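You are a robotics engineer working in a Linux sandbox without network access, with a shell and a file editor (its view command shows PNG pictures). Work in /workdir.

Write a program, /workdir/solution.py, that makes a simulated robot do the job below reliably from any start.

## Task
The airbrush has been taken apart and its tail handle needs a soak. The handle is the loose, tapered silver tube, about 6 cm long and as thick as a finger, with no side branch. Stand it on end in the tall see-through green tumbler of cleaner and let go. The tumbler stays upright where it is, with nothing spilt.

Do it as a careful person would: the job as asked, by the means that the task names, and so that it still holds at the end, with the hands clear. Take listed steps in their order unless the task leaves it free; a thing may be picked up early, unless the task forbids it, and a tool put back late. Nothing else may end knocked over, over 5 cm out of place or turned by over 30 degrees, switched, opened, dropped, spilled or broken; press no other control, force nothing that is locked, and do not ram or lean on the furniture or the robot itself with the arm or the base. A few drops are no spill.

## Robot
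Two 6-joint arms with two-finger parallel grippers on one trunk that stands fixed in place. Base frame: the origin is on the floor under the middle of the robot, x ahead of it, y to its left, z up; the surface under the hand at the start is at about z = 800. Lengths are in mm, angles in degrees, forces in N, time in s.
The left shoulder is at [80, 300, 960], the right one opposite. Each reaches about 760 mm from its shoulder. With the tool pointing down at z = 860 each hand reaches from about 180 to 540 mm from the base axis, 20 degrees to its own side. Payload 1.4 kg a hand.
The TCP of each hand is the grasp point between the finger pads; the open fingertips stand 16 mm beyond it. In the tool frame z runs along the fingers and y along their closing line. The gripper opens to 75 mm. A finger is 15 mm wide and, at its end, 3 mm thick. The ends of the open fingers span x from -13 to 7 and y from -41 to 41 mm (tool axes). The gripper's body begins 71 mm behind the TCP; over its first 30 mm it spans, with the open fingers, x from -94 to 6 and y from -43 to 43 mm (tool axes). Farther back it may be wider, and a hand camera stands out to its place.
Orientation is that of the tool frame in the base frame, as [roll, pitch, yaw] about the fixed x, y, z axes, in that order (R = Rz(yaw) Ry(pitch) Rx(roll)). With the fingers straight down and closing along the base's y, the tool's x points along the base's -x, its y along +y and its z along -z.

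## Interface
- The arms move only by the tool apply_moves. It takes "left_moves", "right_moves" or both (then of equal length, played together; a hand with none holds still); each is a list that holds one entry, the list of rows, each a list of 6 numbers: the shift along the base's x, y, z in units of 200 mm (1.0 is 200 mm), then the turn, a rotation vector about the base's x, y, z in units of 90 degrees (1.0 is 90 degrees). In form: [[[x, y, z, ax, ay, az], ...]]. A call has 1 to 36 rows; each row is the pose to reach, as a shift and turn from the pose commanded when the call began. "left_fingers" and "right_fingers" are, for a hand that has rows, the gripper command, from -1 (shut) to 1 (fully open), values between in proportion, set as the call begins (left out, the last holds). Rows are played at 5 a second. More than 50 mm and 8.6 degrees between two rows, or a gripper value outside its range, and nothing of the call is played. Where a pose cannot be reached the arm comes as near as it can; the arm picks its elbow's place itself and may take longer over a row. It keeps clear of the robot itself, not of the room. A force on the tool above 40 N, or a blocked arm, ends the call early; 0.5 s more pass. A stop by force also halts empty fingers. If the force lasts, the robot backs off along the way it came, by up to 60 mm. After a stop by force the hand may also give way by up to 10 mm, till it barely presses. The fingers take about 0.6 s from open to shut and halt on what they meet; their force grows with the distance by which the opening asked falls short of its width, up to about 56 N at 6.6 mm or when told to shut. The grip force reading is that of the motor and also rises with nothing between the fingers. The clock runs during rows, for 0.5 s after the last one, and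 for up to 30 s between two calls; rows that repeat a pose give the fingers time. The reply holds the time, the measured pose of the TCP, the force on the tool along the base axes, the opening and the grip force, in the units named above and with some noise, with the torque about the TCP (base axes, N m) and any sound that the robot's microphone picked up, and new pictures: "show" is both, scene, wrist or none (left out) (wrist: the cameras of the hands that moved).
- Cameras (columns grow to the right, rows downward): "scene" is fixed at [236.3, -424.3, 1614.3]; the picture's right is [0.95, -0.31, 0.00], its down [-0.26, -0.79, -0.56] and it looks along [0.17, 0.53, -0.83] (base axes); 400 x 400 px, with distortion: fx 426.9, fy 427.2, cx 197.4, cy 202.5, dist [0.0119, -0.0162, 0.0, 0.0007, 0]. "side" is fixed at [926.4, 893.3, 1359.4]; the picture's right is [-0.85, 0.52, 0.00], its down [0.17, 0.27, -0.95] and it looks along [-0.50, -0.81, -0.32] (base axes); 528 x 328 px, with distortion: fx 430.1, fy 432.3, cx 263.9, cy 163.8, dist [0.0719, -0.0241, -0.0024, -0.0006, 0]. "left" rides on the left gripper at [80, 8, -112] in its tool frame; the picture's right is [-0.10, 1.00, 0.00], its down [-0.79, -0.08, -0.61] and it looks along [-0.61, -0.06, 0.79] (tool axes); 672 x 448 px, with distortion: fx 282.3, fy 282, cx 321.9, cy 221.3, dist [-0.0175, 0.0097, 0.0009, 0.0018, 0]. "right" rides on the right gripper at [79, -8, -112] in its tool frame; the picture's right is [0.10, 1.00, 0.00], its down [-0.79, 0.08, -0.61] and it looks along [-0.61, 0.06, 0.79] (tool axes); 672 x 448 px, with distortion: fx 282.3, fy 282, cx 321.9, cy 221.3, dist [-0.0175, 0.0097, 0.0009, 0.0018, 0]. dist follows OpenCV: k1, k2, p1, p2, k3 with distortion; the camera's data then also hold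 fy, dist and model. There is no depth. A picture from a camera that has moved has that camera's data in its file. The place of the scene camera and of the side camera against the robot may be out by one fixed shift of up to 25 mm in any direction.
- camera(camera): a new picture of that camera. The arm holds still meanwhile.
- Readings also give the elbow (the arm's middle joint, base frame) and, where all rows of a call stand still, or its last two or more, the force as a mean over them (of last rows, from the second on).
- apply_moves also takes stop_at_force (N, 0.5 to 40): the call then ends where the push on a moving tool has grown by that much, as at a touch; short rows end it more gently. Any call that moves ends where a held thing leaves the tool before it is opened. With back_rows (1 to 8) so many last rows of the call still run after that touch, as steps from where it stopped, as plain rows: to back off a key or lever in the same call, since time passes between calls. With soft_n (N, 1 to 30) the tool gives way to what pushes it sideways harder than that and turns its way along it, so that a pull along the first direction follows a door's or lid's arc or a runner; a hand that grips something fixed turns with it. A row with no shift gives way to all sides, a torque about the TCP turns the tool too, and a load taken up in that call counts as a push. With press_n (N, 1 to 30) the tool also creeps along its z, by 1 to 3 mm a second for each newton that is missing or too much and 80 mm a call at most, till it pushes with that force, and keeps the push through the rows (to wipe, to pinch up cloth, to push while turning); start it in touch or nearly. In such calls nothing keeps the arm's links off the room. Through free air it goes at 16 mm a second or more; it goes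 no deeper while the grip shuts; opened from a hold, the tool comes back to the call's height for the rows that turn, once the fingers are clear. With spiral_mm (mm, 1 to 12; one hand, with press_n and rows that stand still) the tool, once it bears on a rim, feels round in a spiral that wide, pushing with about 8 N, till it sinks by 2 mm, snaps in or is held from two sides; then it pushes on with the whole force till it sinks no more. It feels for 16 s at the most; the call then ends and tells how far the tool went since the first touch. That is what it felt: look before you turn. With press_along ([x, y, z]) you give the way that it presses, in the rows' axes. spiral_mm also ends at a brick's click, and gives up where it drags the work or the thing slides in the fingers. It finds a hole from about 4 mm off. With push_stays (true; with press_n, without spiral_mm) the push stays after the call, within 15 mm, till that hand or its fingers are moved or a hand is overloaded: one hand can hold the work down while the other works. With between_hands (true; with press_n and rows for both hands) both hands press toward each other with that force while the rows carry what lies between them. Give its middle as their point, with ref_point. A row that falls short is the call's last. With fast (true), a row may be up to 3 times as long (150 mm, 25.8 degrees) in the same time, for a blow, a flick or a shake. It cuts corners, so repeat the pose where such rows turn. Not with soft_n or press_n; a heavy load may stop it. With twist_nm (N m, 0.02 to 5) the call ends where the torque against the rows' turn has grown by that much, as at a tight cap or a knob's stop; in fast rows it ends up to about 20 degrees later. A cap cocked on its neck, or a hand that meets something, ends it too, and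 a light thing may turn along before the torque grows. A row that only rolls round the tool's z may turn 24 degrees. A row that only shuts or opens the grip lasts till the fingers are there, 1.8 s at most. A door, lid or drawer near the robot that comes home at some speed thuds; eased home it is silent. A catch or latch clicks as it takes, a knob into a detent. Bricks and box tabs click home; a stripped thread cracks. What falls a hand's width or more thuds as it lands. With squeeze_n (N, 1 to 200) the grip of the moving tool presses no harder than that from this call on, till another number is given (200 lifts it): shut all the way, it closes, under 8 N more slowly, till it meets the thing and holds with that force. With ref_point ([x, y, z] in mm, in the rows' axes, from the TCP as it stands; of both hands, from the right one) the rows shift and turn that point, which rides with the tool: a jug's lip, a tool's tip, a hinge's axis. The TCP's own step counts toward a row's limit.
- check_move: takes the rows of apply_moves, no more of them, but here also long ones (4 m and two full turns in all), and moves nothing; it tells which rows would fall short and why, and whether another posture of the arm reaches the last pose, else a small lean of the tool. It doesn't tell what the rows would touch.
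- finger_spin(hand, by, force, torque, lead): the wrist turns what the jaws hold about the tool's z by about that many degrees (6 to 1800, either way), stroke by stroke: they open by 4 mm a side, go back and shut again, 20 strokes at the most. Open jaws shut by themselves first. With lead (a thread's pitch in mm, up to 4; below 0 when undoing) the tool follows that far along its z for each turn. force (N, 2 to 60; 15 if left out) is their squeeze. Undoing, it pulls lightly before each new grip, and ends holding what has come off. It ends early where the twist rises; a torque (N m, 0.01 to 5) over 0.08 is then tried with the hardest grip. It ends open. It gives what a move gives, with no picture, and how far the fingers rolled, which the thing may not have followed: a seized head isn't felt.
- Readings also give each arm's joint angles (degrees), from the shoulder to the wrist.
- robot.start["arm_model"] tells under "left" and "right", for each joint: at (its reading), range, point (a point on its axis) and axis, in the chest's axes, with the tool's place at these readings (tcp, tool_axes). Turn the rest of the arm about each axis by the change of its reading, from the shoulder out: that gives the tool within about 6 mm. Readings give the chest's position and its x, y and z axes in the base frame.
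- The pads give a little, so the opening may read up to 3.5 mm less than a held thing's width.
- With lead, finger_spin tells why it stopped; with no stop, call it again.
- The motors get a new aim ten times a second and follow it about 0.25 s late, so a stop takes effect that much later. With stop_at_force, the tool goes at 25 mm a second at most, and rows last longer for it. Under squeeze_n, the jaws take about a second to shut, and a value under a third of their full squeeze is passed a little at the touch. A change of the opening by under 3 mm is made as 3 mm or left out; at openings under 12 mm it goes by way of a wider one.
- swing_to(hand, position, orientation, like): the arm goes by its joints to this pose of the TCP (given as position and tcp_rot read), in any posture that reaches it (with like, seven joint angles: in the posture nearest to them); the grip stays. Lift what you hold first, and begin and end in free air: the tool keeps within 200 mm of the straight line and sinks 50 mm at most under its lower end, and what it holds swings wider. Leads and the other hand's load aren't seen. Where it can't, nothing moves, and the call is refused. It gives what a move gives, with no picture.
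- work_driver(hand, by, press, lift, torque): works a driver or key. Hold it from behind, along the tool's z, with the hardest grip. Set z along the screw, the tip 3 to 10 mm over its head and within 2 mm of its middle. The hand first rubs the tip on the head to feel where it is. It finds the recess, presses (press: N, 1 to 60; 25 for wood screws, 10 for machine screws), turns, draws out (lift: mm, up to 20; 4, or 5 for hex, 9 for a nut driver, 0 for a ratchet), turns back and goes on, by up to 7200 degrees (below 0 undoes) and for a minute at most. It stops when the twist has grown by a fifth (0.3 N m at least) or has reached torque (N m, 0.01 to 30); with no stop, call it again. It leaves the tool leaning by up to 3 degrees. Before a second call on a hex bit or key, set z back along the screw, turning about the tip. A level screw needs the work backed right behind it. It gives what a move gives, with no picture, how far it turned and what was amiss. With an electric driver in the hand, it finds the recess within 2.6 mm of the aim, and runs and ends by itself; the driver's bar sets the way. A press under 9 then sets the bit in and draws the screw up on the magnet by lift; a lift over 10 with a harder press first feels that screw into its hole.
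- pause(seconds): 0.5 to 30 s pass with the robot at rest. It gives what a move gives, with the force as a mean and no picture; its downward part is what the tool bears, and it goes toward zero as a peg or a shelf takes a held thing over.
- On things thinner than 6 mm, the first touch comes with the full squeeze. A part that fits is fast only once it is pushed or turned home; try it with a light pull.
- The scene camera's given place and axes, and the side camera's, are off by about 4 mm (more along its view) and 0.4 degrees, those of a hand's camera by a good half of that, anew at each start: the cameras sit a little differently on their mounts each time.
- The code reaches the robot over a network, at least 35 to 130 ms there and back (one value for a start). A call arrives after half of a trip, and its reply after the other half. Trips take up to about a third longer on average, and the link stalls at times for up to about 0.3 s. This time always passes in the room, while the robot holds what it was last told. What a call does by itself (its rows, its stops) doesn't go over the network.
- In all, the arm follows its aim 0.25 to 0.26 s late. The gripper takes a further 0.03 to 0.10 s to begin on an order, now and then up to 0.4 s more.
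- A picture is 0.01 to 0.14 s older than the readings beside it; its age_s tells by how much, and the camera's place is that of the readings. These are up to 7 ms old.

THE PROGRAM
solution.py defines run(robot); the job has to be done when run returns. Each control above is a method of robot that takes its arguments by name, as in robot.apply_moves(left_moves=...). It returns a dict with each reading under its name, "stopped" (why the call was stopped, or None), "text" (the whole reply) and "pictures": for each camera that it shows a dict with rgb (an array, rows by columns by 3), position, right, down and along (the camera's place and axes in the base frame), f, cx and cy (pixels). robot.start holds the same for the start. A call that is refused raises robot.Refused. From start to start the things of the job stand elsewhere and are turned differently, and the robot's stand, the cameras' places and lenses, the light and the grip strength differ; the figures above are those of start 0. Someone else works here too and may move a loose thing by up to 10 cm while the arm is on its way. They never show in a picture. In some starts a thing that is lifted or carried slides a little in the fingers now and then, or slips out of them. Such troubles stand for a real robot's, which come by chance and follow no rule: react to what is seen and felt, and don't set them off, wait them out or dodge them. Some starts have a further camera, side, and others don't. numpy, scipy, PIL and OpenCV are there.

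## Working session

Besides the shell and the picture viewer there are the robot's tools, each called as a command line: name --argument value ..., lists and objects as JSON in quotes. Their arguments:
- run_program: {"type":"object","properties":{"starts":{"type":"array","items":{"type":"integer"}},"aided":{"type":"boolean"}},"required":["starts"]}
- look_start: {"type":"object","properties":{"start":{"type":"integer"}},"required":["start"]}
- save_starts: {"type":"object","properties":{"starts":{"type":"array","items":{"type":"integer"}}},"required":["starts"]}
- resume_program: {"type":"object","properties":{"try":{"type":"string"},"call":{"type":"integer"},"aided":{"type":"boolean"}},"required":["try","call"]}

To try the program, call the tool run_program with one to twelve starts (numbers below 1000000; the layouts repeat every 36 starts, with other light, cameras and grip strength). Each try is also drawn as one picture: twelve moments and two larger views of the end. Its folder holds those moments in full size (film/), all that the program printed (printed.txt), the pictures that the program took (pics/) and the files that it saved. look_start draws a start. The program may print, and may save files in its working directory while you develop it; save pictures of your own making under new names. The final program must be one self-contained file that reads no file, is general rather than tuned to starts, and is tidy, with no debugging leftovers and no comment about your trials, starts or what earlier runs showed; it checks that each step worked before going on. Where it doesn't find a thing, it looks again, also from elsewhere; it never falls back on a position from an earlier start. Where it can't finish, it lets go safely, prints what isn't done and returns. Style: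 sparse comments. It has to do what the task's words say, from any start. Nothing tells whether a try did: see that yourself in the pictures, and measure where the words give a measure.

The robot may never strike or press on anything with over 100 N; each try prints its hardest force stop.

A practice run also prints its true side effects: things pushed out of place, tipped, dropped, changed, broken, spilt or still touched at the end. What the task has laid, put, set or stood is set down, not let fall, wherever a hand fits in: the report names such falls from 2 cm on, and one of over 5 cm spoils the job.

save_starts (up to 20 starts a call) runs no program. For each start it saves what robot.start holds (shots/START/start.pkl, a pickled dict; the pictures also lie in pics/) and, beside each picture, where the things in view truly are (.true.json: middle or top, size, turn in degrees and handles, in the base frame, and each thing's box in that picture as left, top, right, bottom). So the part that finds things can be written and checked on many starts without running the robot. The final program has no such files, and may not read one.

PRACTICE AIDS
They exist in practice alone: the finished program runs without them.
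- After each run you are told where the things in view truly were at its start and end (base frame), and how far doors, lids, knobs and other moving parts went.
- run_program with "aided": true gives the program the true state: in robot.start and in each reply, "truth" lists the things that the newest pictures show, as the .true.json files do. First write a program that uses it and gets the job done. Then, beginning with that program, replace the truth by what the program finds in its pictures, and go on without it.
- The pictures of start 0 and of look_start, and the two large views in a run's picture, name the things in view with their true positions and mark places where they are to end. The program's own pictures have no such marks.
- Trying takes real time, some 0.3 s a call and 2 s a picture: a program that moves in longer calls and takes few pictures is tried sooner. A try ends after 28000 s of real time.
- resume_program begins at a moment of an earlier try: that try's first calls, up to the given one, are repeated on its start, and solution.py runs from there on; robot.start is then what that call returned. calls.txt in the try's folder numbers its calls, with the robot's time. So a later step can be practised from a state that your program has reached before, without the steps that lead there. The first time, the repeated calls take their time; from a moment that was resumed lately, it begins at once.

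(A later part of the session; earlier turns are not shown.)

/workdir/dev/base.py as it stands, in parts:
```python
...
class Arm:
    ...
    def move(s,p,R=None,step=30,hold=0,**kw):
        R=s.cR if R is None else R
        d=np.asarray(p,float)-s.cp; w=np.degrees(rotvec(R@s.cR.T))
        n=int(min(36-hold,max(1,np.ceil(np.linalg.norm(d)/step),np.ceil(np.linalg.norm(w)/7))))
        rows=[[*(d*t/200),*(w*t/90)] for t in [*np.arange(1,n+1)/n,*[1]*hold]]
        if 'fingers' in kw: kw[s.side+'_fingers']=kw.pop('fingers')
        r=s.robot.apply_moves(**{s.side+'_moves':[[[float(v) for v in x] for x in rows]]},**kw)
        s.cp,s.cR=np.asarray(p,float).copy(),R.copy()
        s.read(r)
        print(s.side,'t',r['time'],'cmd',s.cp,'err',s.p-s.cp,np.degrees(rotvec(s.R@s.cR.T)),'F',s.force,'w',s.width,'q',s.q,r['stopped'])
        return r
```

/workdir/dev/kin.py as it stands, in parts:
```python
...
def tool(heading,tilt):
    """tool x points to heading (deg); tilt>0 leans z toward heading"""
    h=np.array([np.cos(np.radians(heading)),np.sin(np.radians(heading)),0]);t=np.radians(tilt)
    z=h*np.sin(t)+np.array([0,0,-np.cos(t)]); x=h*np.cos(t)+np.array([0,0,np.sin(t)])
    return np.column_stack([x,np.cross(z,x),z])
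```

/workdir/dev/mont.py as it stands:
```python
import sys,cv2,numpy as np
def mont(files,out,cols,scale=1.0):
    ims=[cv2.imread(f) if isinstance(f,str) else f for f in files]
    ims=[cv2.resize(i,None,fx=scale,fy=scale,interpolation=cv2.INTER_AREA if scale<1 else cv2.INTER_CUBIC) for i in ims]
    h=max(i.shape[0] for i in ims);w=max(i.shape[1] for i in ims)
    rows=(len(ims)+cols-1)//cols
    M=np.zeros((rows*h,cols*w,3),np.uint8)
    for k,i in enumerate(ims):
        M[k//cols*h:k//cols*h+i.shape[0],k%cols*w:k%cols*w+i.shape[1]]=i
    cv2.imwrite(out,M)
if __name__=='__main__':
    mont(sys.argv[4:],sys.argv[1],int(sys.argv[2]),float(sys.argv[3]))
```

View /workdir/view/a.png

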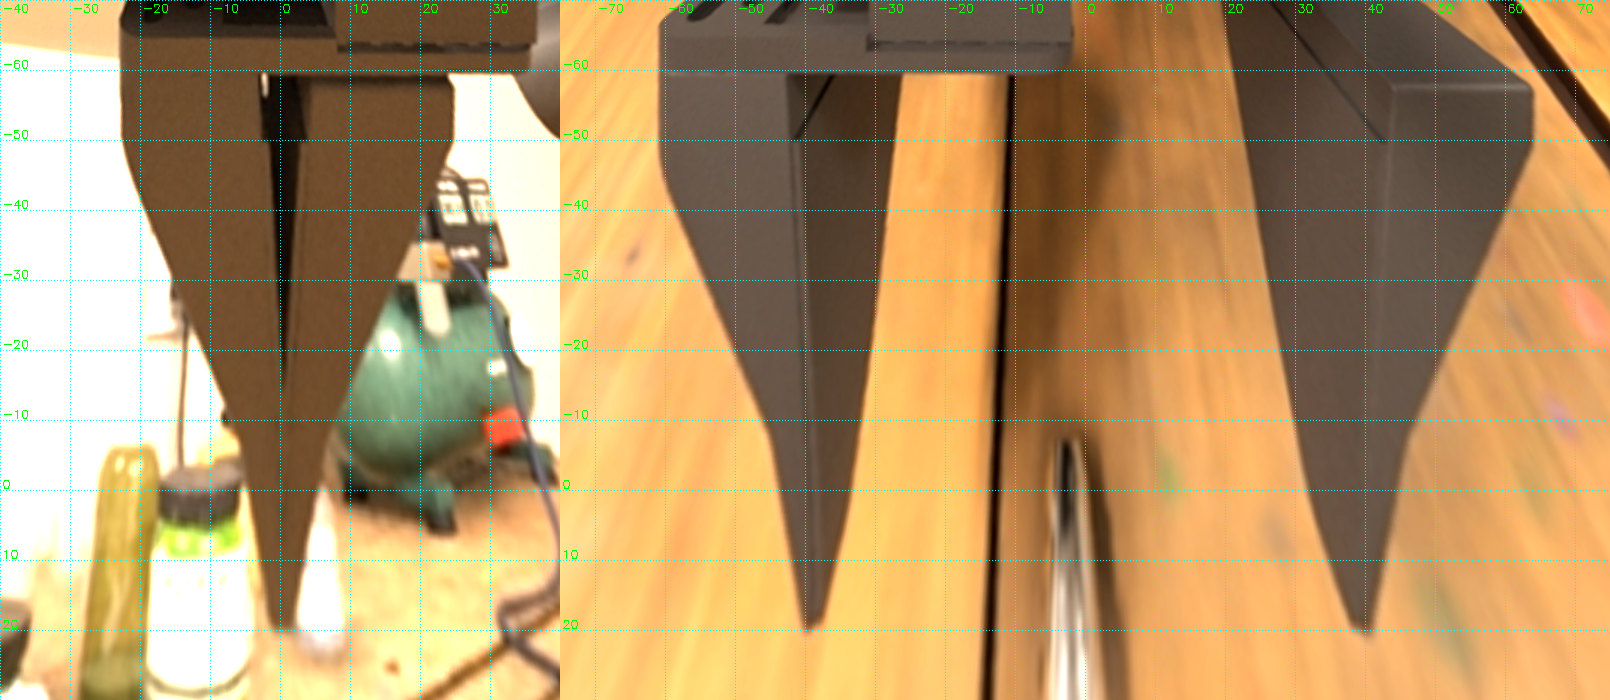

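View /workdir/view/b.png

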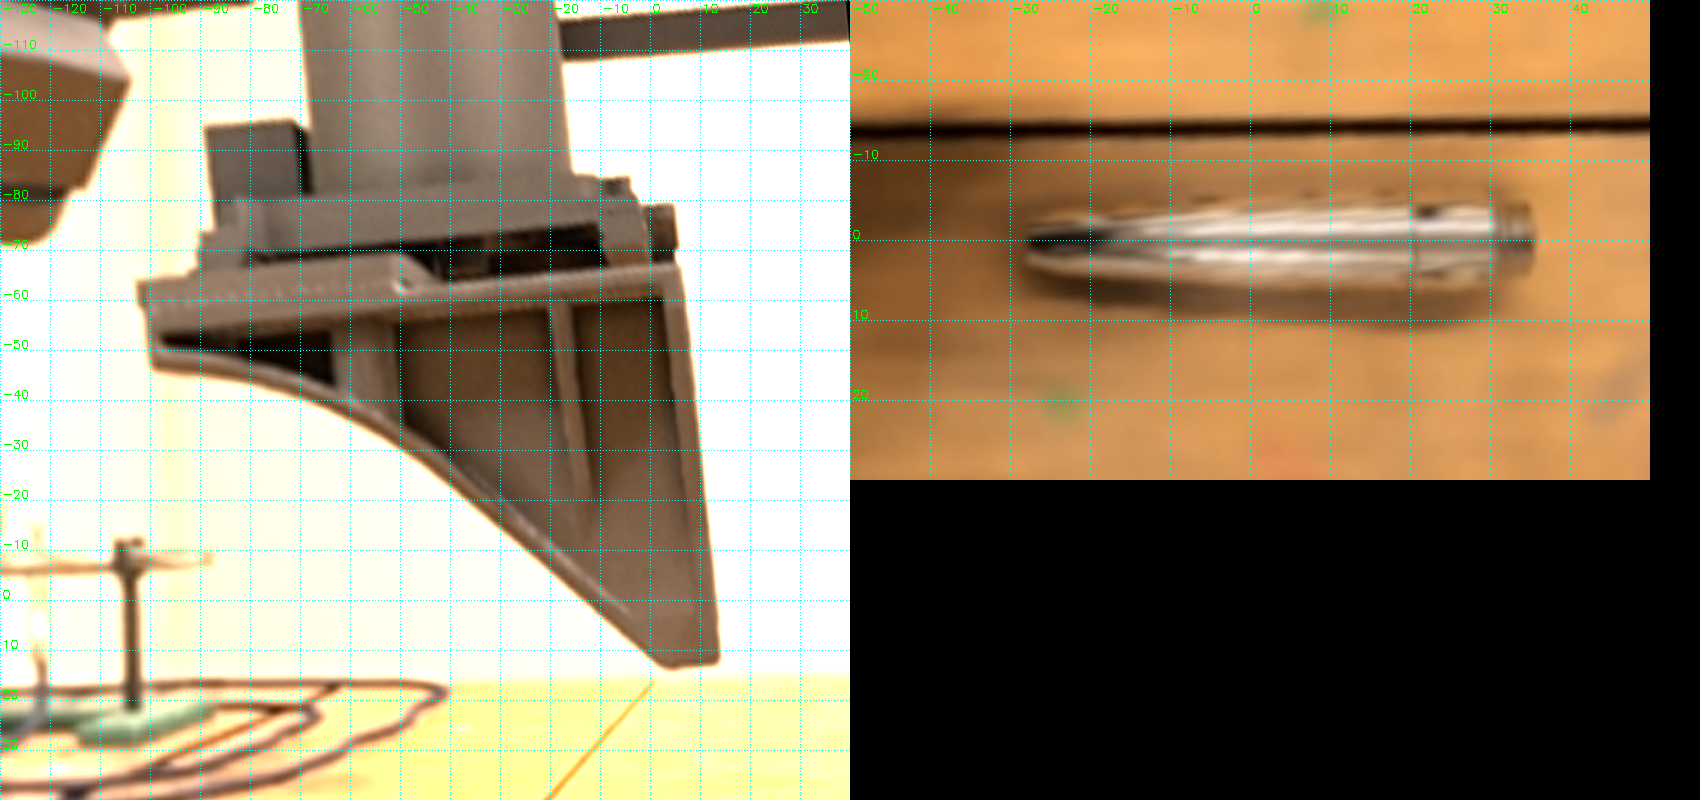

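```bash
cd /workdir; cat > dev/fit.py <<'E'
import sys; sys.path.insert(0,'dev')
from kin import *
def finger(w):
    z=np.arange(16,-55,-1.); t=np.interp(-z,[-16,10,50],[2.5,5.7,22.5]); xb=np.interp(-z,[-16,30,45,53],[-5,-47,-70,-96])
    return np.r_[np.c_[np.full_like(z,7.5),w/2+t,z],np.c_[xb,w/2+t,z]]
S=np.array([0,3,10,20,30,45,57,57.5,62]);RH=np.array([1.8,2.7,3.8,4.8,5.3,5.8,5.8,4.5,4.5])
def rin(z): return 16.5+(z-807)/85*6.7
for end,grip,w in(('thin',12,8),('thin',18,9.3),('thick',10,11.6)):
  for al in(90,70,62,58,45,30,20,10):
    d=np.array([np.sin(np.radians(al)),0,np.cos(np.radians(al))]); c=np.array([5,0,14.])
    s=np.linspace(0,62,32); r=np.interp(s if end=='thin' else 62-s,S,RH); H=c+(s-grip)[:,None]*d
    F=finger(w+4); res=[]
    for tilt in range(-90,0,2):
        R=tool(180,tilt); f=F@R.T; h=H@R.T; best=(999,)
        for x in np.arange(-30,25,1.):
            for z in np.arange(930,850,-1.):
                a=f+[x,0,z]; b=h+[x,0,z]
                m=a[:,2]<894; m2=b[:,2]<892
                if (np.hypot(a[m,0],a[m,1])>rin(a[m,2])-3).any() or (np.abs(b[m2,0])+r[m2]>rin(b[m2,2])-2.5).any(): break
                if b[-1,2]-807<best[0]: best=(round(b[-1,2]-807),tilt,int(x),int(z))
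        res.append(best)
    up=[x for x in res if len(x)>1 and abs(x[1]+al)<=1]
    print(end,grip,'alpha',al,'drop,tilt,x,z',min(res),'upright',up[:1])
E
python3 dev/fit.py
```

```text
thin 12 alpha 90 drop,tilt,x,z (32, -72, 3, 896) upright [(40, -90, -25, 902)]
thin 12 alpha 70 drop,tilt,x,z (23, -50, 2, 890) upright [(31, -70, -1, 897)]
thin 12 alpha 62 drop,tilt,x,z (19, -42, 2, 887) upright [(27, -62, -3, 895)]
thin 12 alpha 58 drop,tilt,x,z (18, -42, 2, 887) upright [(24, -58, 0, 893)]
thin 12 alpha 45 drop,tilt,x,z (14, -36, 1, 885) upright [(19, -46, 2, 889)]
thin 12 alpha 30 drop,tilt,x,z (11, -26, -1, 883) upright [(12, -30, 0, 884)]
thin 12 alpha 20 drop,tilt,x,z (11, -26, -1, 883) upright [(11, -20, -3, 883)]
thin 12 alpha 10 drop,tilt,x,z (11, -12, -6, 883) upright [(12, -10, -7, 884)]
thin 18 alpha 90 drop,tilt,x,z (38, -70, 1, 896) upright [(46, -90, -26, 902)]
thin 18 alpha 70 drop,tilt,x,z (28, -46, 1, 889) upright [(37, -70, 0, 897)]
thin 18 alpha 62 drop,tilt,x,z (25, -40, 2, 887) upright [(33, -62, -2, 895)]
thin 18 alpha 58 drop,tilt,x,z (24, -40, 2, 887) upright [(30, -58, 0, 893)]
thin 18 alpha 45 drop,tilt,x,z (20, -34, 1, 885) upright [(25, -46, 2, 889)]
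thin 18 alpha 30 drop,tilt,x,z (18, -30, 0, 884) upright [(18, -30, 0, 884)]
thin 18 alpha 20 drop,tilt,x,z (18, -24, -2, 884) upright [(18, -20, -3, 884)]
thin 18 alpha 10 drop,tilt,x,z (18, -16, -4, 884) upright [(19, -10, -7, 885)]
thick 10 alpha 90 drop,tilt,x,z (31, -72, 1, 897) upright [(38, -90, -27, 902)]
thick 10 alpha 70 drop,tilt,x,z (22, -50, 1, 891) upright [(29, -70, 1, 897)]
thick 10 alpha 62 drop,tilt,x,z (19, -42, 1, 889) upright [(25, -62, -1, 895)]
thick 10 alpha 58 drop,tilt,x,z (18, -42, 1, 889) upright [(23, -58, 0, 894)]
thick 10 alpha 45 drop,tilt,x,z (14, -36, 1, 887) upright [(18, -46, 1, 890)]
thick 10 alpha 30 drop,tilt,x,z (12, -28, -1, 886) upright [(13, -30, -1, 887)]
thick 10 alpha 20 drop,tilt,x,z (11, -20, -3, 885) upright [(11, -20, -3, 885)]
thick 10 alpha 10 drop,tilt,x,z (12, -20, -3, 885) upright [(13, -10, -6, 887)]
```

```bash
cd /workdir; sed -i 's/^        print(s.side/        log(s.side/' dev/base.py; cat >> dev/base.py <<'E'
    def go(s,p,R=None,tol=1,n=5,**kw):
        R=s.cR if R is None else R
        s.move(p,R)
        for _ in range(n):
            e=np.asarray(p)-s.p
            if np.linalg.norm(e)<tol: break
            s.move(s.cp+e)
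    def look(s): return s.robot.camera(camera=s.side)
def log(*a):
    with open('log.txt','a') as f: print(*a,file=f)
def truth(r):
    log('   truth',[(t['name'],t['centre'],t['yaw'],t['tilt']) for t in r.get('truth',[]) if t['name'] in('airbrush handle','rinse tumbler')])
E
cat > dev/x2.py <<'E'

def run(robot):
    L,A=Arm(robot,'left'),Arm(robot,'right')
    A.move(A.cp+[0,0,40]); L.move(L.cp+[0,0,100])
    A.move([470,-160,900],tool(135,15),fingers=-.2)
    R=tool(90,29)
    p=np.array([480.5,-134+12,805])-R@[5,0,14]
    A.go(p+[0,0,25],R); r=A.look(); truth(r); log(r.keys()); log(r['text'])
    for k in range(14):
        e=p-A.p
        A.move(A.cp+[e[0]*.8,e[1]*.8,-3])
        if k in(5,7,9,11,13): A.look()
    A.move(A.cp+[0,0,4])
    r=A.move(A.cp,fingers=-1,squeeze_n=25,hold=3,show='wrist'); truth(r); log(r['text'])
    r=A.move(A.cp+[0,0,40],step=10,show='wrist'); truth(r)
    r=A.move([440,-100,900],tool(150,0),show='wrist'); truth(r)
    r=A.move([420,-20,900],tool(219,-60),show='wrist'); truth(r)
    L.move([330,200,980],tool(115,-35),show='wrist')
    r=A.move([420,-20,965],tool(219,-55),show='wrist'); truth(r)
    A.go([505,66,965],tool(219,-55)); truth(A.look())
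    truth(L.move([400,200,1020],tool(135,-35),show='wrist'))
E
cat dev/kin.py dev/base.py dev/x2.py > solution.py
```

```text
(no output)
```

run_program --starts '[0]' --aided true

```text
start 0: the program ran to its end; ended at 42 s after 40 calls; force stops 0; side effects: airbrush handle is still touched; picture: runs/003_start0/film.png
truly, at the start (base frame, mm): airbrush handle middle [480.0, -106.0, 805.0], turned 0.0 degrees; rinse tumbler middle [511.0, 71.0, 846.0], turned 109.0 degrees; air valve middle [686.0, 169.0, 806.0], turned 51.0 degrees; needle case middle [734.0, 245.0, 808.0], turned 69.0 degrees; chuck nut middle [714.0, 175.0, 804.0], turned 179.0 degrees; spring guide middle [706.0, 153.0, 805.0], turned 9.0 degrees; needle guide middle [729.0, 161.0, 803.0], turned -174.0 degrees; airbrush body middle [706.0, 103.0, 808.0], turned 101.0 degrees; needle spring middle [742.0, 153.0, 803.0], turned 8.0 degrees; airbrush trigger middle [758.0, 182.0, 807.0], turned -90.0 degrees; needle cap middle [754.0, 168.0, 803.0], turned -90.0 degrees; sculpting spatula middle [739.0, -127.0, 802.0], turned -84.0 degrees; nozzle head middle [753.0, 153.0, 804.0], turned -169.0 degrees; wooden clay tool middle [724.0, -99.0, 805.0], turned -94.0 degrees; steel pick middle [731.0, -117.0, 803.0], turned -85.0 degrees; pliers handle middle [754.0, -148.0, 806.0], turned to -0.0 degrees (shut 0.0, open 28.0)
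truly, at the end (base frame, mm): airbrush handle middle [511.0, 72.0, 936.0], turned 125.0 degrees; rinse tumbler middle [511.0, 71.0, 846.0], turned 109.0 degrees; big cleaning brush middle [689.0, -30.0, 804.0], turned -4.0 degrees; airbrush body middle [706.0, 103.0, 808.0], turned 101.0 degrees; small plastic cup middle [717.0, 48.0, 816.0], turned -90.0 degrees; air valve middle [686.0, 169.0, 806.0], turned 51.0 degrees; small cleaning brush middle [674.0, -17.0, 803.0], turned -51.0 degrees; spring guide middle [706.0, 153.0, 805.0], turned 9.0 degrees; paper towel middle [725.0, 69.0, 803.0], its own corners [[600.0, 206.0, 800.0], [597.0, -48.0, 800.0], [849.0, -77.0, 800.0], [844.0, 190.0, 833.0]], 100% lying open; chuck nut middle [714.0, 175.0, 804.0], turned 179.0 degrees; needle guide middle [729.0, 161.0, 803.0], turned -174.0 degrees; needle spring middle [742.0, 153.0, 803.0], turned 8.0 degrees; nozzle head middle [753.0, 153.0, 804.0], turned -169.0 degrees; blue paintbrush middle [739.0, -36.0, 803.0], turned -58.0 degrees; needle cap middle [754.0, 168.0, 803.0], turned -90.0 degrees; airbrush needle middle [770.0, 119.0, 801.0], turned 4.0 degrees
truly, parts that move: pliers handle turns from 0 (shut) to 28 (open) degrees: -0 at the start, -0 to -0 on the way, -0 at the end
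```

```bash
cd /workdir; D=$(ls -d runs/*|tail -1); ls $D $D/pics | grep -v json | tr '\n' ' '; grep -v '^left_\|^chest' $D/log.txt | cut -c1-600
```

```text
runs/003_start0: calls.txt film film.png log.txt pics printed.txt solution.py  runs/003_start0/pics: 000_left.png 000_right.png 000_scene.png 000_side.png 010_right.png 018_right.png 022_right.png 025_right.png 028_right.png 032_right.png 034_right.png 035_right.png 036_right.png 038_right.png 039_left.png 041_right.png 045_right.png 046_left.png right t 1.0 cmd [ 397.  -299.9  924.4] err [-1.7  0.2 -5.4] [-0.   0.9  0. ] F [ 0.1  0.1 -2.1] w 75.0 q [ 0.3 25.5 87.3 68.  90.4 -0.3] None
left t 2.4 cmd [398.5 299.1 984.8] err [-0.7 -0.8 -5. ] [ 0.   0.6 -0. ] F [-3.5 -0.6 -3.7] w 75.0 q [ 0.4 24.9 74.2 81.1 90.3 -0.1] None
right t 4.7 cmd [ 470. -160.  900.] err [ 1.  -1.8  3.1] [-0.3 -0.7  0.1] F [ 3.6 -0.5  0.4] w 29.7 q [ 9.5 54.5 46.3 87.4 78.2 53.4] None
right t 6.8 cmd [ 480.5 -133.2  839.8] err [-2.   1.  -5.8] [-0.3  0.7  0.6] F [ 5.2  0.7 -2.8] w 29.7 q [ 6.7 42.8 89.6 45.  61.4 96.9] None
right t 7.6 cmd [ 482.5 -134.1  845.6] err [ -5.9   1.3 -10.7] [-0.3  1.3  0.5] F [ 0.5 -0.5 -3. ] w 29.7 q [ 6.6 42.8 89.5 45.8 61.4 97. ] None
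right t 8.4 cmd [ 486.4 -134.5  850.6] err [-3.7  0.8 -8.4] [-0.3  1.   0.3] F [-1.7  0.6 -1.6] w 29.7 q [ 6.4 42.8 87.5 47.3 61.4 97. ] None
right t 9.2 cmd [ 484.2 -133.9  848.2] err [-1.5  0.3 -5.7] [-0.3  0.8  0.3] F [ 5.4  0.1 -1.8] w 29.7 q [ 6.4 42.6 87.8 47.  61.4 97. ] None
right t 10.1 cmd [ 482.  -133.5  845.5] err [-1.2  0.2 -5.3] [-0.3  0.9  0.4] F [ 4.2 -0.3 -0.6] w 29.7 q [ 6.5 42.6 88.5 46.4 61.4 97. ] None
   truth [('airbrush handle', [480.0, -106.0, 805.0], 0.0, 93), ('rinse tumbler', [511.0, 71.0, 846.0], 109.0, 0)]
dict_keys(['stopped', 'text', 'taken', 'truth', 'pictures'])
taken
right t 11.0 cmd [ 481.8 -133.4  842.5] err [-1.3 -0.3 -4. ] [-0.2  0.7  0.3] F [ 3.1 -1.2 -1.2] w 29.7 q [ 6.5 42.6 88.9 45.8 61.4 97. ] None
right t 11.8 cmd [ 481.8 -133.   839.5] err [-0.5 -0.6 -1.7] [-0.2  0.4  0.3] F [ 2.7 -0.2  0.3] w 29.7 q [ 6.5 42.6 89.  45.4 61.4 97. ] None
right t 12.6 cmd [ 481.1 -132.6  836.5] err [ 0.1 -0.2 -0.7] [-0.2  0.1  0.3] F [ 1.7  0.1 -0.3] w 29.7 q [ 6.5 42.6 89.6 44.5 61.3 97.1] None
right t 13.5 cmd [ 480.6 -132.9  833.5] err [ 0.1 -0.3  0.7] [-0.2 -0.   0.3] F [-0.8  0.   0.6] w 29.7 q [ 6.5 42.6 90.  43.9 61.3 97.1] None
right t 14.4 cmd [ 480.4 -132.9  830.5] err [1.  1.  3.2] [-0.1 -0.4  0.4] F [ 3.8 -0.9  0.9] w 29.7 q [ 6.7 42.6 90.1 43.5 61.3 97.1] None
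right t 15.2 cmd [ 479.7 -133.9  827.5] err [1.8 0.1 4.1] [-0.1 -0.5  0.2] F [1.8 0.2 0.9] w 29.7 q [ 6.4 42.6 90.7 42.8 61.3 97.1] None
right t 16.1 cmd [ 478.9 -133.4  824.5] err [ 0.9 -0.3  4.7] [-0.1 -0.5  0.2] F [1.  0.4 0.9] w 29.7 q [ 6.5 42.6 91.3 42.1 61.3 97.1] None
right t 17.0 cmd [ 479.4 -132.9  821.5] err [0.5 0.  5.4] [-0.1 -0.4  0.4] F [-3.   0.7  1.6] w 29.7 q [ 6.6 43.  91.3 41.8 61.3 97.1] None
right t 17.9 cmd [ 479.9 -133.1  818.5] err [ 0.9 -0.3  4.4] [-0.1 -0.4  0.3] F [-2.6  0.8  3. ] w 29.7 q [ 6.5 43.6 91.3 41.3 61.3 97.1] None
right t 18.7 cmd [ 479.7 -132.9  815.5] err [ 1.7 -0.4  5.2] [-0.1 -0.6  0.3] F [-1.5 -0.4  2.4] w 29.7 q [ 6.5 43.9 91.3 40.8 61.3 97.1] None
right t 19.7 cmd [ 479.  -132.8  812.5] err [ 2.4 -0.2  7.6] [ 0.  -0.6  0.3] F [-0.6  0.1  2.7] w 29.7 q [ 6.5 43.9 91.4 40.6 61.3 97.1] None
right t 20.5 cmd [ 478.2 -133.   809.5] err [ 2.9  1.  10.4] [ 0.2 -0.7  0.3] F [ 2.6 -1.8  4.8] w 29.7 q [ 6.6 43.9 91.5 40.4 61.1 97.1] None
right t 21.4 cmd [ 477.8 -133.9  806.5] err [ 3.4  1.4 13.2] [ 0.8 -0.7  0.2] F [-1.5 -1.8  4.7] w 29.7 q [ 6.3 44.  91.9 39.9 60.4 97.1] None
right t 22.3 cmd [ 477.2 -134.4  803.5] err [ 3.9  1.9 16.1] [ 1.  -0.8  0.1] F [-0.3 -0.6  5.2] w 29.7 q [ 6.3 44.  92.  39.7 60.3 97.1] None
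right t 23.2 cmd [ 477.2 -134.4  807.5] err [ 3.9  1.7 12.4] [ 1.1 -0.8  0.1] F [ 3.2 -0.2  3.7] w 29.7 q [ 6.2 44.  92.  39.7 60.1 97.1] None
right t 25.8 cmd [ 477.2 -134.4  807.5] err [ 1.3  2.  12. ] [ 1.6 -0.2  0.2] F [ 1.  -0.5  2.7] w 7.9 q [ 6.1 44.  92.3 40.  59.7 96.9] None
   truth [('airbrush handle', [479.0, -106.0, 805.0], -3.0, 93), ('rinse tumbler', [511.0, 71.0, 846.0], 109.0, 0)]
time: 25.8
right_position: [478.5, -132.4, 819.5]
right_tcp_rot: [179.8, -30.6, 90.3]
right_ft_force: [1.0, -0.5, 2.7]
right_mean force: [-0.01, -0.85, 4.12]
right_moment: [-0.05, 0.07, -0.01]
right_grip_width: 7.9
right_gripper_force: 23.1
right_joint angles: [6.1, 44.0, 0.0, 92.3, 40.0, 59.7, 96.9]
right_elbow: [262.0, -277.8, 1149.9]
right joints allow a turn about the tool's z of: [20.0, -220.0]
right t 27.3 cmd [ 477.2 -134.4  847.5] err [-3.1 -0.8 -7. ] [0.5 0.9 0.1] F [ 1.7 -0.1 -2.3] w 7.9 q [ 6.1 41.2 91.2 45.  60.6 97. ] None
   truth [('airbrush handle', [474.0, -109.0, 824.0], -2.0, 92), ('rinse tumbler', [511.0, 71.0, 846.0], 109.0, 0)]
right t 29.9 cmd [ 440. -100.  900.] err [-0.2 -1.8 -1.1] [ 0.3  0.1 -0.5] F [-9.  -4.3 -2.8] w 7.9 q [22.7 43.3 63.4 73.3 89.8 53.3] None
   truth [('airbrush handle', [427.0, -92.0, 873.0], 56.0, 62), ('rinse tumbler', [511.0, 71.0, 846.0], 109.0, 0)]
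right t 33.1 cmd [420. -20. 900.] err [ 1.1 -2.3 -4.9] [-0.5  1.1 -0.8] F [ 3.8  2.5 -1.5] w 7.9 q [ 37.3  12.7 130.5 -22.1  89.2  -0.2] None
   truth [('airbrush handle', [428.0, -17.0, 868.0], 124.0, 5), ('rinse tumbler', [511.0, 71.0, 846.0], 109.0, 0)]
left t 36.0 cmd [330. 200. 980.] err [ 0.8  1.8 -0.4] [0.3 0.8 0.5] F [ 2.1 -0.2  0.6] w 75.0 q [ 10.4 -10.5 116.3  52.6  62.5 -48.5] None
right t 37.2 cmd [420. -20. 965.] err [-1.1 -3.3 -8.3] [-0.7  1.  -0.2] F [ 0.7 -0.5 -3.8] w 7.9 q [ 37.2   6.3 118.    1.9  88.7  -0.8] None
   truth [('airbrush handle', [424.0, -18.0, 928.0], 124.0, 10), ('rinse tumbler', [511.0, 71.0, 846.0], 109.0, 0)]
right t 38.8 cmd [505.  66. 965.] err [-0.2 -2.   3.2] [ 0.1 -0.3  0.2] F [-9.4 -6.7 -3.1] w 7.9 q [39.3 30.6 83.7 10.5 90.   0. ] None
right t 39.6 cmd [505.2  68.  961.8] err [-0.6 -2.9  1.5] [-0.2  0.1  0.3] F [-5.1 -4.6 -0.1] w 7.9 q [39.4 31.2 83.6 10.4 90.1  0. ] None
right t 40.5 cmd [505.6  68.9 963.5] err [-0.2 -2.5  1.7] [ 0.  -0.1  0.3] F [-3.6 -3.9 -0.9] w 7.9 q [39.5 31.3 83.2 10.5 90.2  0.1] None
   truth [('airbrush handle', [511.0, 72.0, 936.0], 125.0, 9), ('rinse tumbler', [511.0, 71.0, 846.0], 109.0, 0)]
left t 41.8 cmd [ 400.  200. 1020.] err [-0.4  0.7  0.8] [-0.  -0.4 -0.2] F [-6.7  0.4 -4.2] w 75.0 q [ 10.9  -1.5 100.3  50.8  71.2 -29.3] None
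   truth [('airbrush handle', [511.0, 72.0, 936.0], 125.0, 9), ('rinse tumbler', [511.0, 71.0, 846.0], 109.0, 0)]
```

```bash
cd /workdir; P=runs/003_start0/pics; python3 dev/mont.py view/a.png 2 1 $P/028_right.png $P/034_right.png $P/038_right.png $P/039_left.png $P/045_right.png $P/046_left.png
```

```text
(no output)
```

View /workdir/view/a.png

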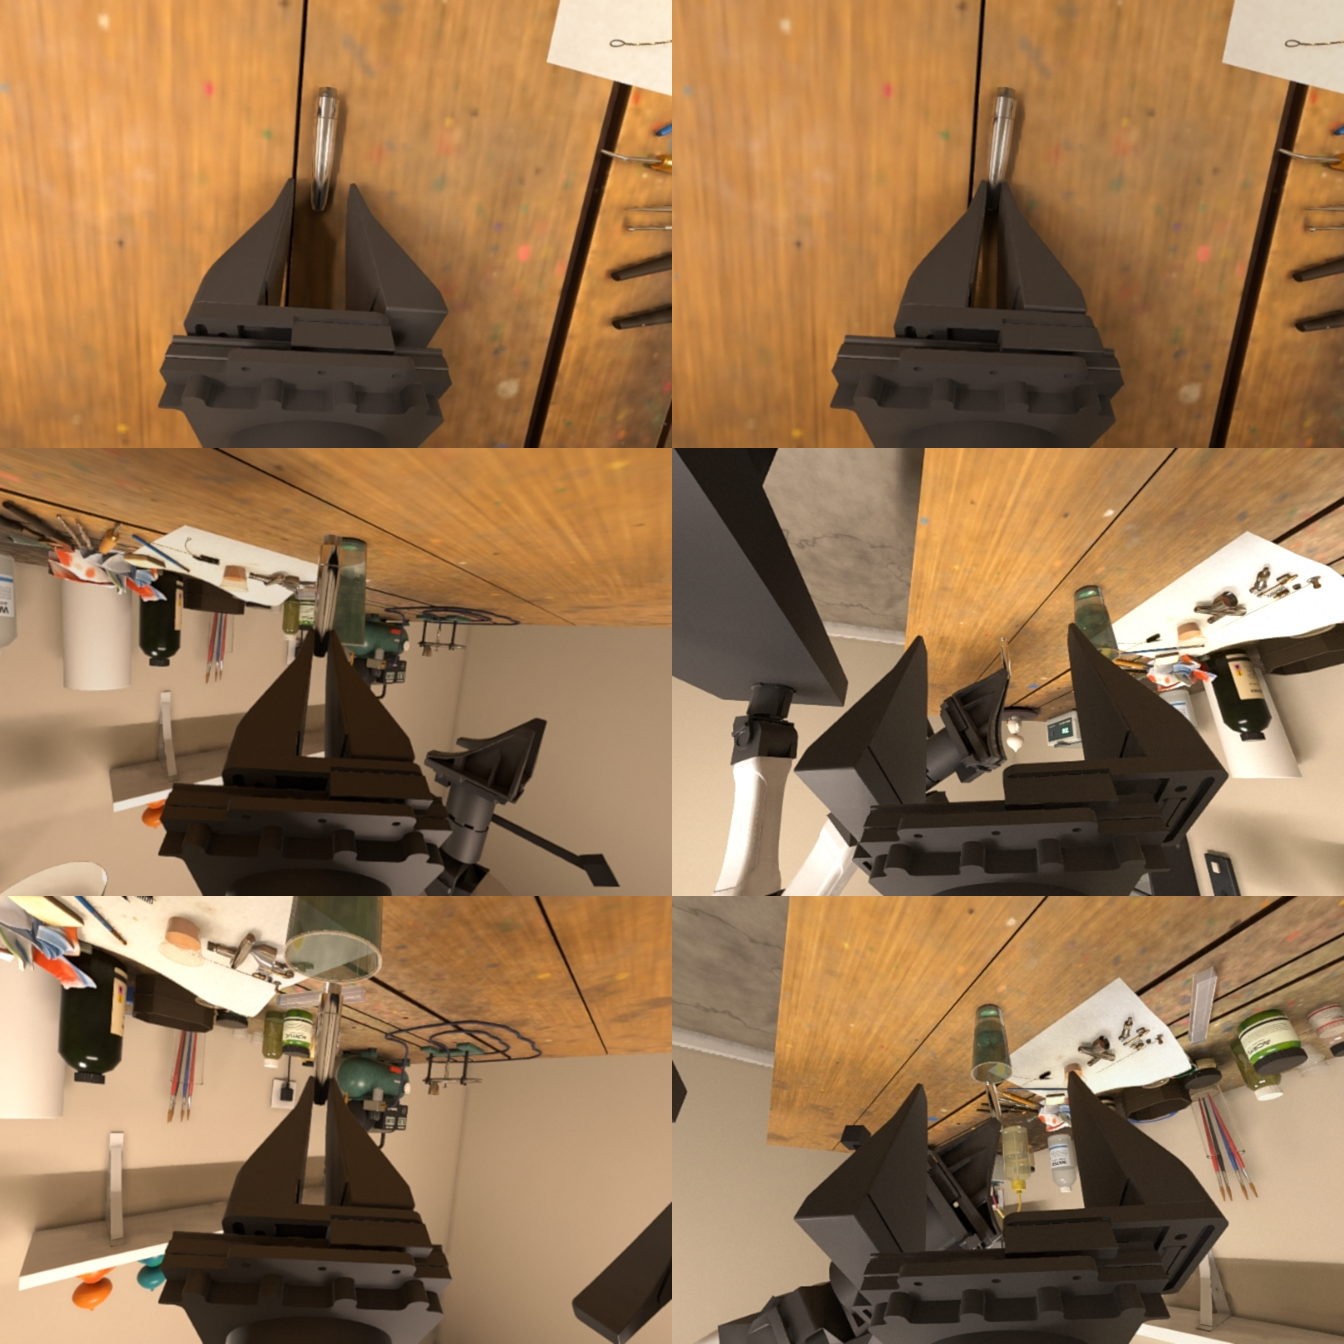

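```bash
cd /workdir; tail -4 runs/003_start0/calls.txt | cut -c1-200; cat > dev/x3.py <<'E'

def run(robot):
    L,A=Arm(robot,'left'),Arm(robot,'right')
    log(robot.start.keys())
    A.cp=np.array([505.6,68.9,963.5]);A.cR=tool(219,-55)
    u=np.array([np.cos(np.radians(39)),np.sin(np.radians(39)),0]); c=np.array([508.,68,0])
    for z,x,t in((955,-4,-55),(945,-3,-53),(935,-2,-51),(925,-1,-49),(915,0,-47),(905,1,-45),(900,2,-44),(895,2,-44),(891,2,-44),(888,2,-44),(886,2,-44),(884,2,-44),(882,2,-44),(880,2,-44),(878,2,-44),(876,2,-44),(874,2,-44)):
        p=c+u*x+[0,0,z]
        r=A.move(A.cp+p-A.p,tool(219,t),**({'show':'wrist'} if z in(935,915,895,888,880,874) else {})); log(A.p); truth(r)
        if z in(888,880,874): L.look()
    for k in range(4):
        r=A.move(A.cp+(c+2*u+[0,0,888]-A.p)*.8); truth(r)
    r=A.move(A.cp,fingers=13/37.5-1,hold=2,show='wrist'); truth(r); log(r['text'])
    L.look()
    r=A.move(A.cp+[0,0,70],show='wrist'); truth(r)
    L.look()
    r=A.move(A.cp+[0,0,20]+60*u,tool(219,0),fingers=1,show='wrist'); truth(r)
E
cat dev/kin.py dev/base.py dev/x3.py > solution.py
```

```text
37 39.6 s apply_moves
38 40.5 s apply_moves
39 40.6 s camera
40 41.8 s apply_moves
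```

resume_program --try "runs/003_start0" --call 40 --aided true

```text
start 0: the program ran to its end; ended at 64 s after 29 calls; force stops 0; side effects: none; picture: runs/004_start0/film.png
truly, at the start (base frame, mm): airbrush handle middle [480.0, -106.0, 805.0], turned 0.0 degrees; rinse tumbler middle [511.0, 71.0, 846.0], turned 109.0 degrees; air valve middle [686.0, 169.0, 806.0], turned 51.0 degrees; needle case middle [734.0, 245.0, 808.0], turned 69.0 degrees; chuck nut middle [714.0, 175.0, 804.0], turned 179.0 degrees; spring guide middle [706.0, 153.0, 805.0], turned 9.0 degrees; needle guide middle [729.0, 161.0, 803.0], turned -174.0 degrees; airbrush body middle [706.0, 103.0, 808.0], turned 101.0 degrees; needle spring middle [742.0, 153.0, 803.0], turned 8.0 degrees; airbrush trigger middle [758.0, 182.0, 807.0], turned -90.0 degrees; needle cap middle [754.0, 168.0, 803.0], turned -90.0 degrees; sculpting spatula middle [739.0, -127.0, 802.0], turned -84.0 degrees; nozzle head middle [753.0, 153.0, 804.0], turned -169.0 degrees; wooden clay tool middle [724.0, -99.0, 805.0], turned -94.0 degrees; steel pick middle [731.0, -117.0, 803.0], turned -85.0 degrees; pliers handle middle [754.0, -148.0, 806.0], turned to -0.0 degrees (shut 0.0, open 28.0)
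truly, at the end (base frame, mm): airbrush handle middle [520.0, 82.0, 835.0], turned 134.0 degrees; rinse tumbler middle [518.0, 76.0, 846.0], turned 115.0 degrees; airbrush body middle [706.0, 103.0, 808.0], turned 101.0 degrees; big cleaning brush middle [689.0, -30.0, 804.0], turned -4.0 degrees; small plastic cup middle [717.0, 48.0, 816.0], turned -90.0 degrees; air valve middle [686.0, 169.0, 806.0], turned 51.0 degrees; small cleaning brush middle [674.0, -17.0, 803.0], turned -51.0 degrees; spring guide middle [706.0, 153.0, 805.0], turned 9.0 degrees; paper towel middle [725.0, 69.0, 803.0], its own corners [[600.0, 206.0, 800.0], [597.0, -48.0, 800.0], [849.0, -77.0, 800.0], [844.0, 190.0, 833.0]], 100% lying open; chuck nut middle [714.0, 175.0, 804.0], turned 179.0 degrees; needle guide middle [729.0, 161.0, 803.0], turned -174.0 degrees; needle spring middle [742.0, 153.0, 803.0], turned 8.0 degrees; nozzle head middle [753.0, 153.0, 804.0], turned -169.0 degrees; needle cap middle [754.0, 168.0, 803.0], turned -90.0 degrees; airbrush needle middle [770.0, 119.0, 801.0], turned 4.0 degrees; blue paintbrush middle [739.0, -36.0, 803.0], turned -58.0 degrees
truly, parts that move: pliers handle turns from 0 (shut) to 28 (open) degrees: -0 at the start, -0 to -0 on the way, -0 at the end
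```

```bash
cd /workdir; D=$(ls -d runs/*|tail -1); ls $D $D/pics | grep -v json | tr '\n' ' '; grep -v '^left_\|^chest\|^right_' $D/log.txt | sed 's/ q \[.*//; s/airbrush //; s/rinse //' | cut -c1-600
```

```text
runs/004_start0: calls.txt film film.png log.txt pics printed.txt solution.py  runs/004_start0/pics: 047_left.png 051_right.png 053_right.png 057_right.png 059_right.png 060_left.png 065_right.png 066_left.png 069_right.png 070_left.png 076_right.png 077_left.png 078_right.png 079_left.png 080_right.png dict_keys(['stopped', 'text', 'time', 'left_position', 'left_tcp_rot', 'left_ft_force', 'left_moment', 'left_grip_width', 'left_gripper_force', 'left_joint angles', 'left_elbow', 'right_position', 'right_tcp_rot', 'right_ft_force', 'right_moment', 'right_grip_width', 'right_gripper_force', 'right_joint angles', 'right_elbow', "left joints allow a turn about the tool's z of", 'chest position', 'chest axes', 'truth', 'pictures', 'arm_model'])
right t 42.6 cmd [505.   68.  953.2] err [ 1.4 -1.3  8.4] [ 0.2 -0.3  0.2] F [3.6 3.4 2. ] w 7.9
[506.4  66.7 961.6]
   truth [('handle', [512.0, 73.0, 933.0], 125.0, 8), ('tumbler', [511.0, 71.0, 846.0], 109.0, 0)]
right t 43.5 cmd [504.3  67.4 936.6] err [ 0.6 -1.5  4.2] [ 0.1 -0.3 -0.1] F [-7.  -6.7 -1. ] w 7.9
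[504.9  65.9 940.8]
   truth [('handle', [510.0, 71.0, 912.0], 125.0, 11), ('tumbler', [511.0, 71.0, 846.0], 109.0, 0)]
right t 44.3 cmd [505.8  68.2 930.8] err [-0.7 -1.7  1.6] [ 0.  -0.4 -0. ] F [-5.4 -5.3 -0.8] w 7.9
[505.1  66.5 932.4]
   truth [('handle', [510.0, 71.0, 903.0], 123.0, 12), ('tumbler', [511.0, 71.0, 846.0], 109.0, 0)]
right t 45.1 cmd [507.9  69.1 923.4] err [ 0.1 -2.6  3.4] [ 0.2 -0.4 -0.1] F [-8.5 -6.1 -1.2] w 7.9
[508.   66.5 926.8]
   truth [('handle', [511.0, 72.0, 897.0], 123.0, 14), ('tumbler', [511.0, 71.0, 846.0], 109.0, 0)]
right t 45.9 cmd [507.9  70.6 911.6] err [-0.2 -2.5  2.2] [ 0.1 -0.4 -0. ] F [-4.5 -3.5 -0.9] w 7.9
[507.7  68.1 913.8]
   truth [('handle', [511.0, 72.0, 884.0], 123.0, 16), ('tumbler', [511.0, 71.0, 846.0], 109.0, 0)]
right t 46.8 cmd [509.   71.1 902.8] err [-0.4 -1.8  3.9] [-0.  -0.3  0.1] F [-7.3 -5.9 -1.8] w 7.9
[508.6  69.3 906.7]
   truth [('handle', [511.0, 72.0, 877.0], 123.0, 19), ('tumbler', [511.0, 71.0, 846.0], 109.0, 0)]
right t 47.6 cmd [510.   71.1 896.1] err [-1.  -1.2  3.9] [-0.  -0.4  0. ] F [-6.7 -5.8 -1.7] w 7.9
[509.   69.9 900. ]
   truth [('handle', [511.0, 72.0, 870.0], 123.0, 19), ('tumbler', [511.0, 71.0, 846.0], 109.0, 0)]
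right t 48.4 cmd [510.5  70.5 891.1] err [-0.9 -1.3  5.3] [-0.2 -0.1 -0. ] F [-3.9 -3.5  0.1] w 7.9
[509.6  69.2 896.4]
   truth [('handle', [511.0, 72.0, 866.0], 123.0, 20), ('tumbler', [511.0, 71.0, 846.0], 109.0, 0)]
right t 49.3 cmd [510.5  70.5 885.7] err [-0.1  1.1  8.7] [ 0.1 -0.6  0. ] F [4.2 3.3 1.6] w 7.9
[510.4  71.6 894.4]
   truth [('handle', [513.0, 74.0, 864.0], 123.0, 19), ('tumbler', [511.0, 71.0, 846.0], 109.0, 0)]
right t 50.2 cmd [509.6  68.2 879.3] err [0.6 1.7 8.2] [ 0.2 -0.6 -0. ] F [-0.6 -0.9  1.3] w 7.9
[510.2  69.9 887.5]
   truth [('handle', [512.0, 73.0, 857.0], 123.0, 19), ('tumbler', [510.0, 71.0, 846.0], 109.0, 1)]
right t 51.1 cmd [509.   67.5 877.8] err [1.6 1.6 7.6] [ 0.2 -0.6 -0.1] F [0.1 1.5 2.5] w 7.9
[510.6  69.1 885.4]
   truth [('handle', [512.0, 73.0, 855.0], 123.0, 19), ('tumbler', [510.0, 71.0, 847.0], 109.0, 2)]
right t 51.9 cmd [507.9  67.7 876.4] err [2.1 1.7 8. ] [ 0.3 -0.7 -0. ] F [3.3 1.7 1.5] w 7.9
[510.   69.4 884.4]
   truth [('handle', [512.0, 73.0, 854.0], 123.0, 19), ('tumbler', [509.0, 71.0, 847.0], 109.0, 3)]
right t 52.8 cmd [507.5  67.5 874. ] err [3.1 2.4 9.3] [ 0.5 -0.9 -0. ] F [1.7 1.2 3.5] w 7.9
[510.6  69.9 883.3]
   truth [('handle', [512.0, 73.0, 853.0], 123.0, 19), ('tumbler', [508.0, 70.0, 847.0], 109.0, 3)]
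right t 53.6 cmd [506.4  66.9 870.7] err [ 5.   3.8 12.7] [ 0.8 -1.3 -0. ] F [3.5 3.4 3. ] w 7.9
[511.4  70.7 883.4]
   truth [('handle', [513.0, 74.0, 853.0], 123.0, 18), ('tumbler', [509.0, 71.0, 847.0], 109.0, 3)]
right t 54.5 cmd [504.6  65.5 865.3] err [ 7.2  5.  17.9] [ 1.3 -1.9 -0.1] F [-0.6  0.3  4.2] w 7.9
[511.8  70.5 883.2]
   truth [('handle', [514.0, 75.0, 854.0], 123.0, 17), ('tumbler', [509.0, 71.0, 847.0], 110.0, 3)]
right t 55.4 cmd [502.3  64.2 858.1] err [ 9.8  8.  25.2] [ 2.  -2.8 -0. ] F [2.7 3.  7.8] w 7.9
[512.1  72.2 883.3]
   truth [('handle', [515.0, 76.0, 854.0], 123.0, 16), ('tumbler', [510.0, 72.0, 847.0], 110.0, 3)]
right t 56.2 cmd [499.8  61.3 848.8] err [12.   9.9 34.3] [ 2.7 -3.6 -0. ] F [-2.  -1.3  7.7] w 7.9
[511.8  71.2 883.1]
   truth [('handle', [515.0, 75.0, 855.0], 123.0, 15), ('tumbler', [510.0, 71.0, 847.0], 110.0, 4)]
right t 57.1 cmd [498.   59.7 852.7] err [14.  10.3 31.2] [ 3.  -3.9 -0.1] F [5.4 5.3 4.5] w 7.9
   truth [('handle', [515.0, 75.0, 855.0], 123.0, 15), ('tumbler', [509.0, 71.0, 847.0], 110.0, 4)]
right t 58.0 cmd [496.   59.1 856. ] err [13.6 12.1 27.5] [ 3.  -4.   0.1] F [-0.7 -1.6  5. ] w 7.9
   truth [('handle', [514.0, 75.0, 855.0], 123.0, 15), ('tumbler', [509.0, 71.0, 847.0], 110.0, 5)]
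right t 58.8 cmd [496.   57.6 859.6] err [14.6 12.4 24.4] [ 3. -4. -0.] F [3.4 4.  3.6] w 7.9
   truth [('handle', [514.0, 75.0, 855.0], 123.0, 15), ('tumbler', [509.0, 71.0, 847.0], 110.0, 5)]
right t 59.6 cmd [495.2  57.  862.8] err [14.4 12.  21. ] [ 3.  -3.9 -0. ] F [2.5 2.7 2.8] w 7.9
   truth [('handle', [513.0, 74.0, 855.0], 123.0, 15), ('tumbler', [509.0, 71.0, 847.0], 110.0, 6)]
right t 60.8 cmd [495.2  57.  862.8] err [13.5 11.2 21.6] [ 3.  -3.8 -0.1] F [2.4 3.  2.6] w 12.8
   truth [('handle', [514.0, 76.0, 836.0], 123.0, 16), ('tumbler', [511.0, 72.0, 848.0], 115.0, 10)]
time: 60.8
right joints allow a turn about the tool's z of: [120.0, -120.0]
right t 62.2 cmd [495.2  57.  932.8] err [-0.7 -0.2 -8.7] [-0.4  0.3  0.1] F [-0.1 -0.3 -3.6] w 13.0
   truth [('handle', [520.0, 82.0, 835.0], 134.0, 20), ('tumbler', [518.0, 76.0, 846.0], 115.0, 0)]
right t 64.0 cmd [541.8  94.7 952.8] err [-33.1 -26.3  -8.9] [ 20.1 -24.9   0.2] F [-2.9 -3.1 -1.2] w 74.6
   truth [('handle', [520.0, 82.0, 835.0], 134.0, 20), ('tumbler', [518.0, 76.0, 846.0], 115.0, 0)]
```

```bash
cd /workdir; P=runs/004_start0/pics; python3 - <<'E'
import cv2,sys
sys.path.insert(0,'dev')
from mont import mont
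P='runs/004_start0/pics/'
def crop(f,x0,y0,x1,y1,s): 
    return cv2.resize(cv2.imread(P+f+'.png')[y0:y1,x0:x1][::-1,::-1],None,fx=s,fy=s,interpolation=cv2.INTER_CUBIC)
mont([crop(f,230,0,430,250,2) for f in('051_right','053_right','057_right','059_right','078_right')]+[crop(f,270,100,370,225,4) for f in('060_left','066_left','079_left')],'view/a.png',4)
E
```

```text
(no output)
```

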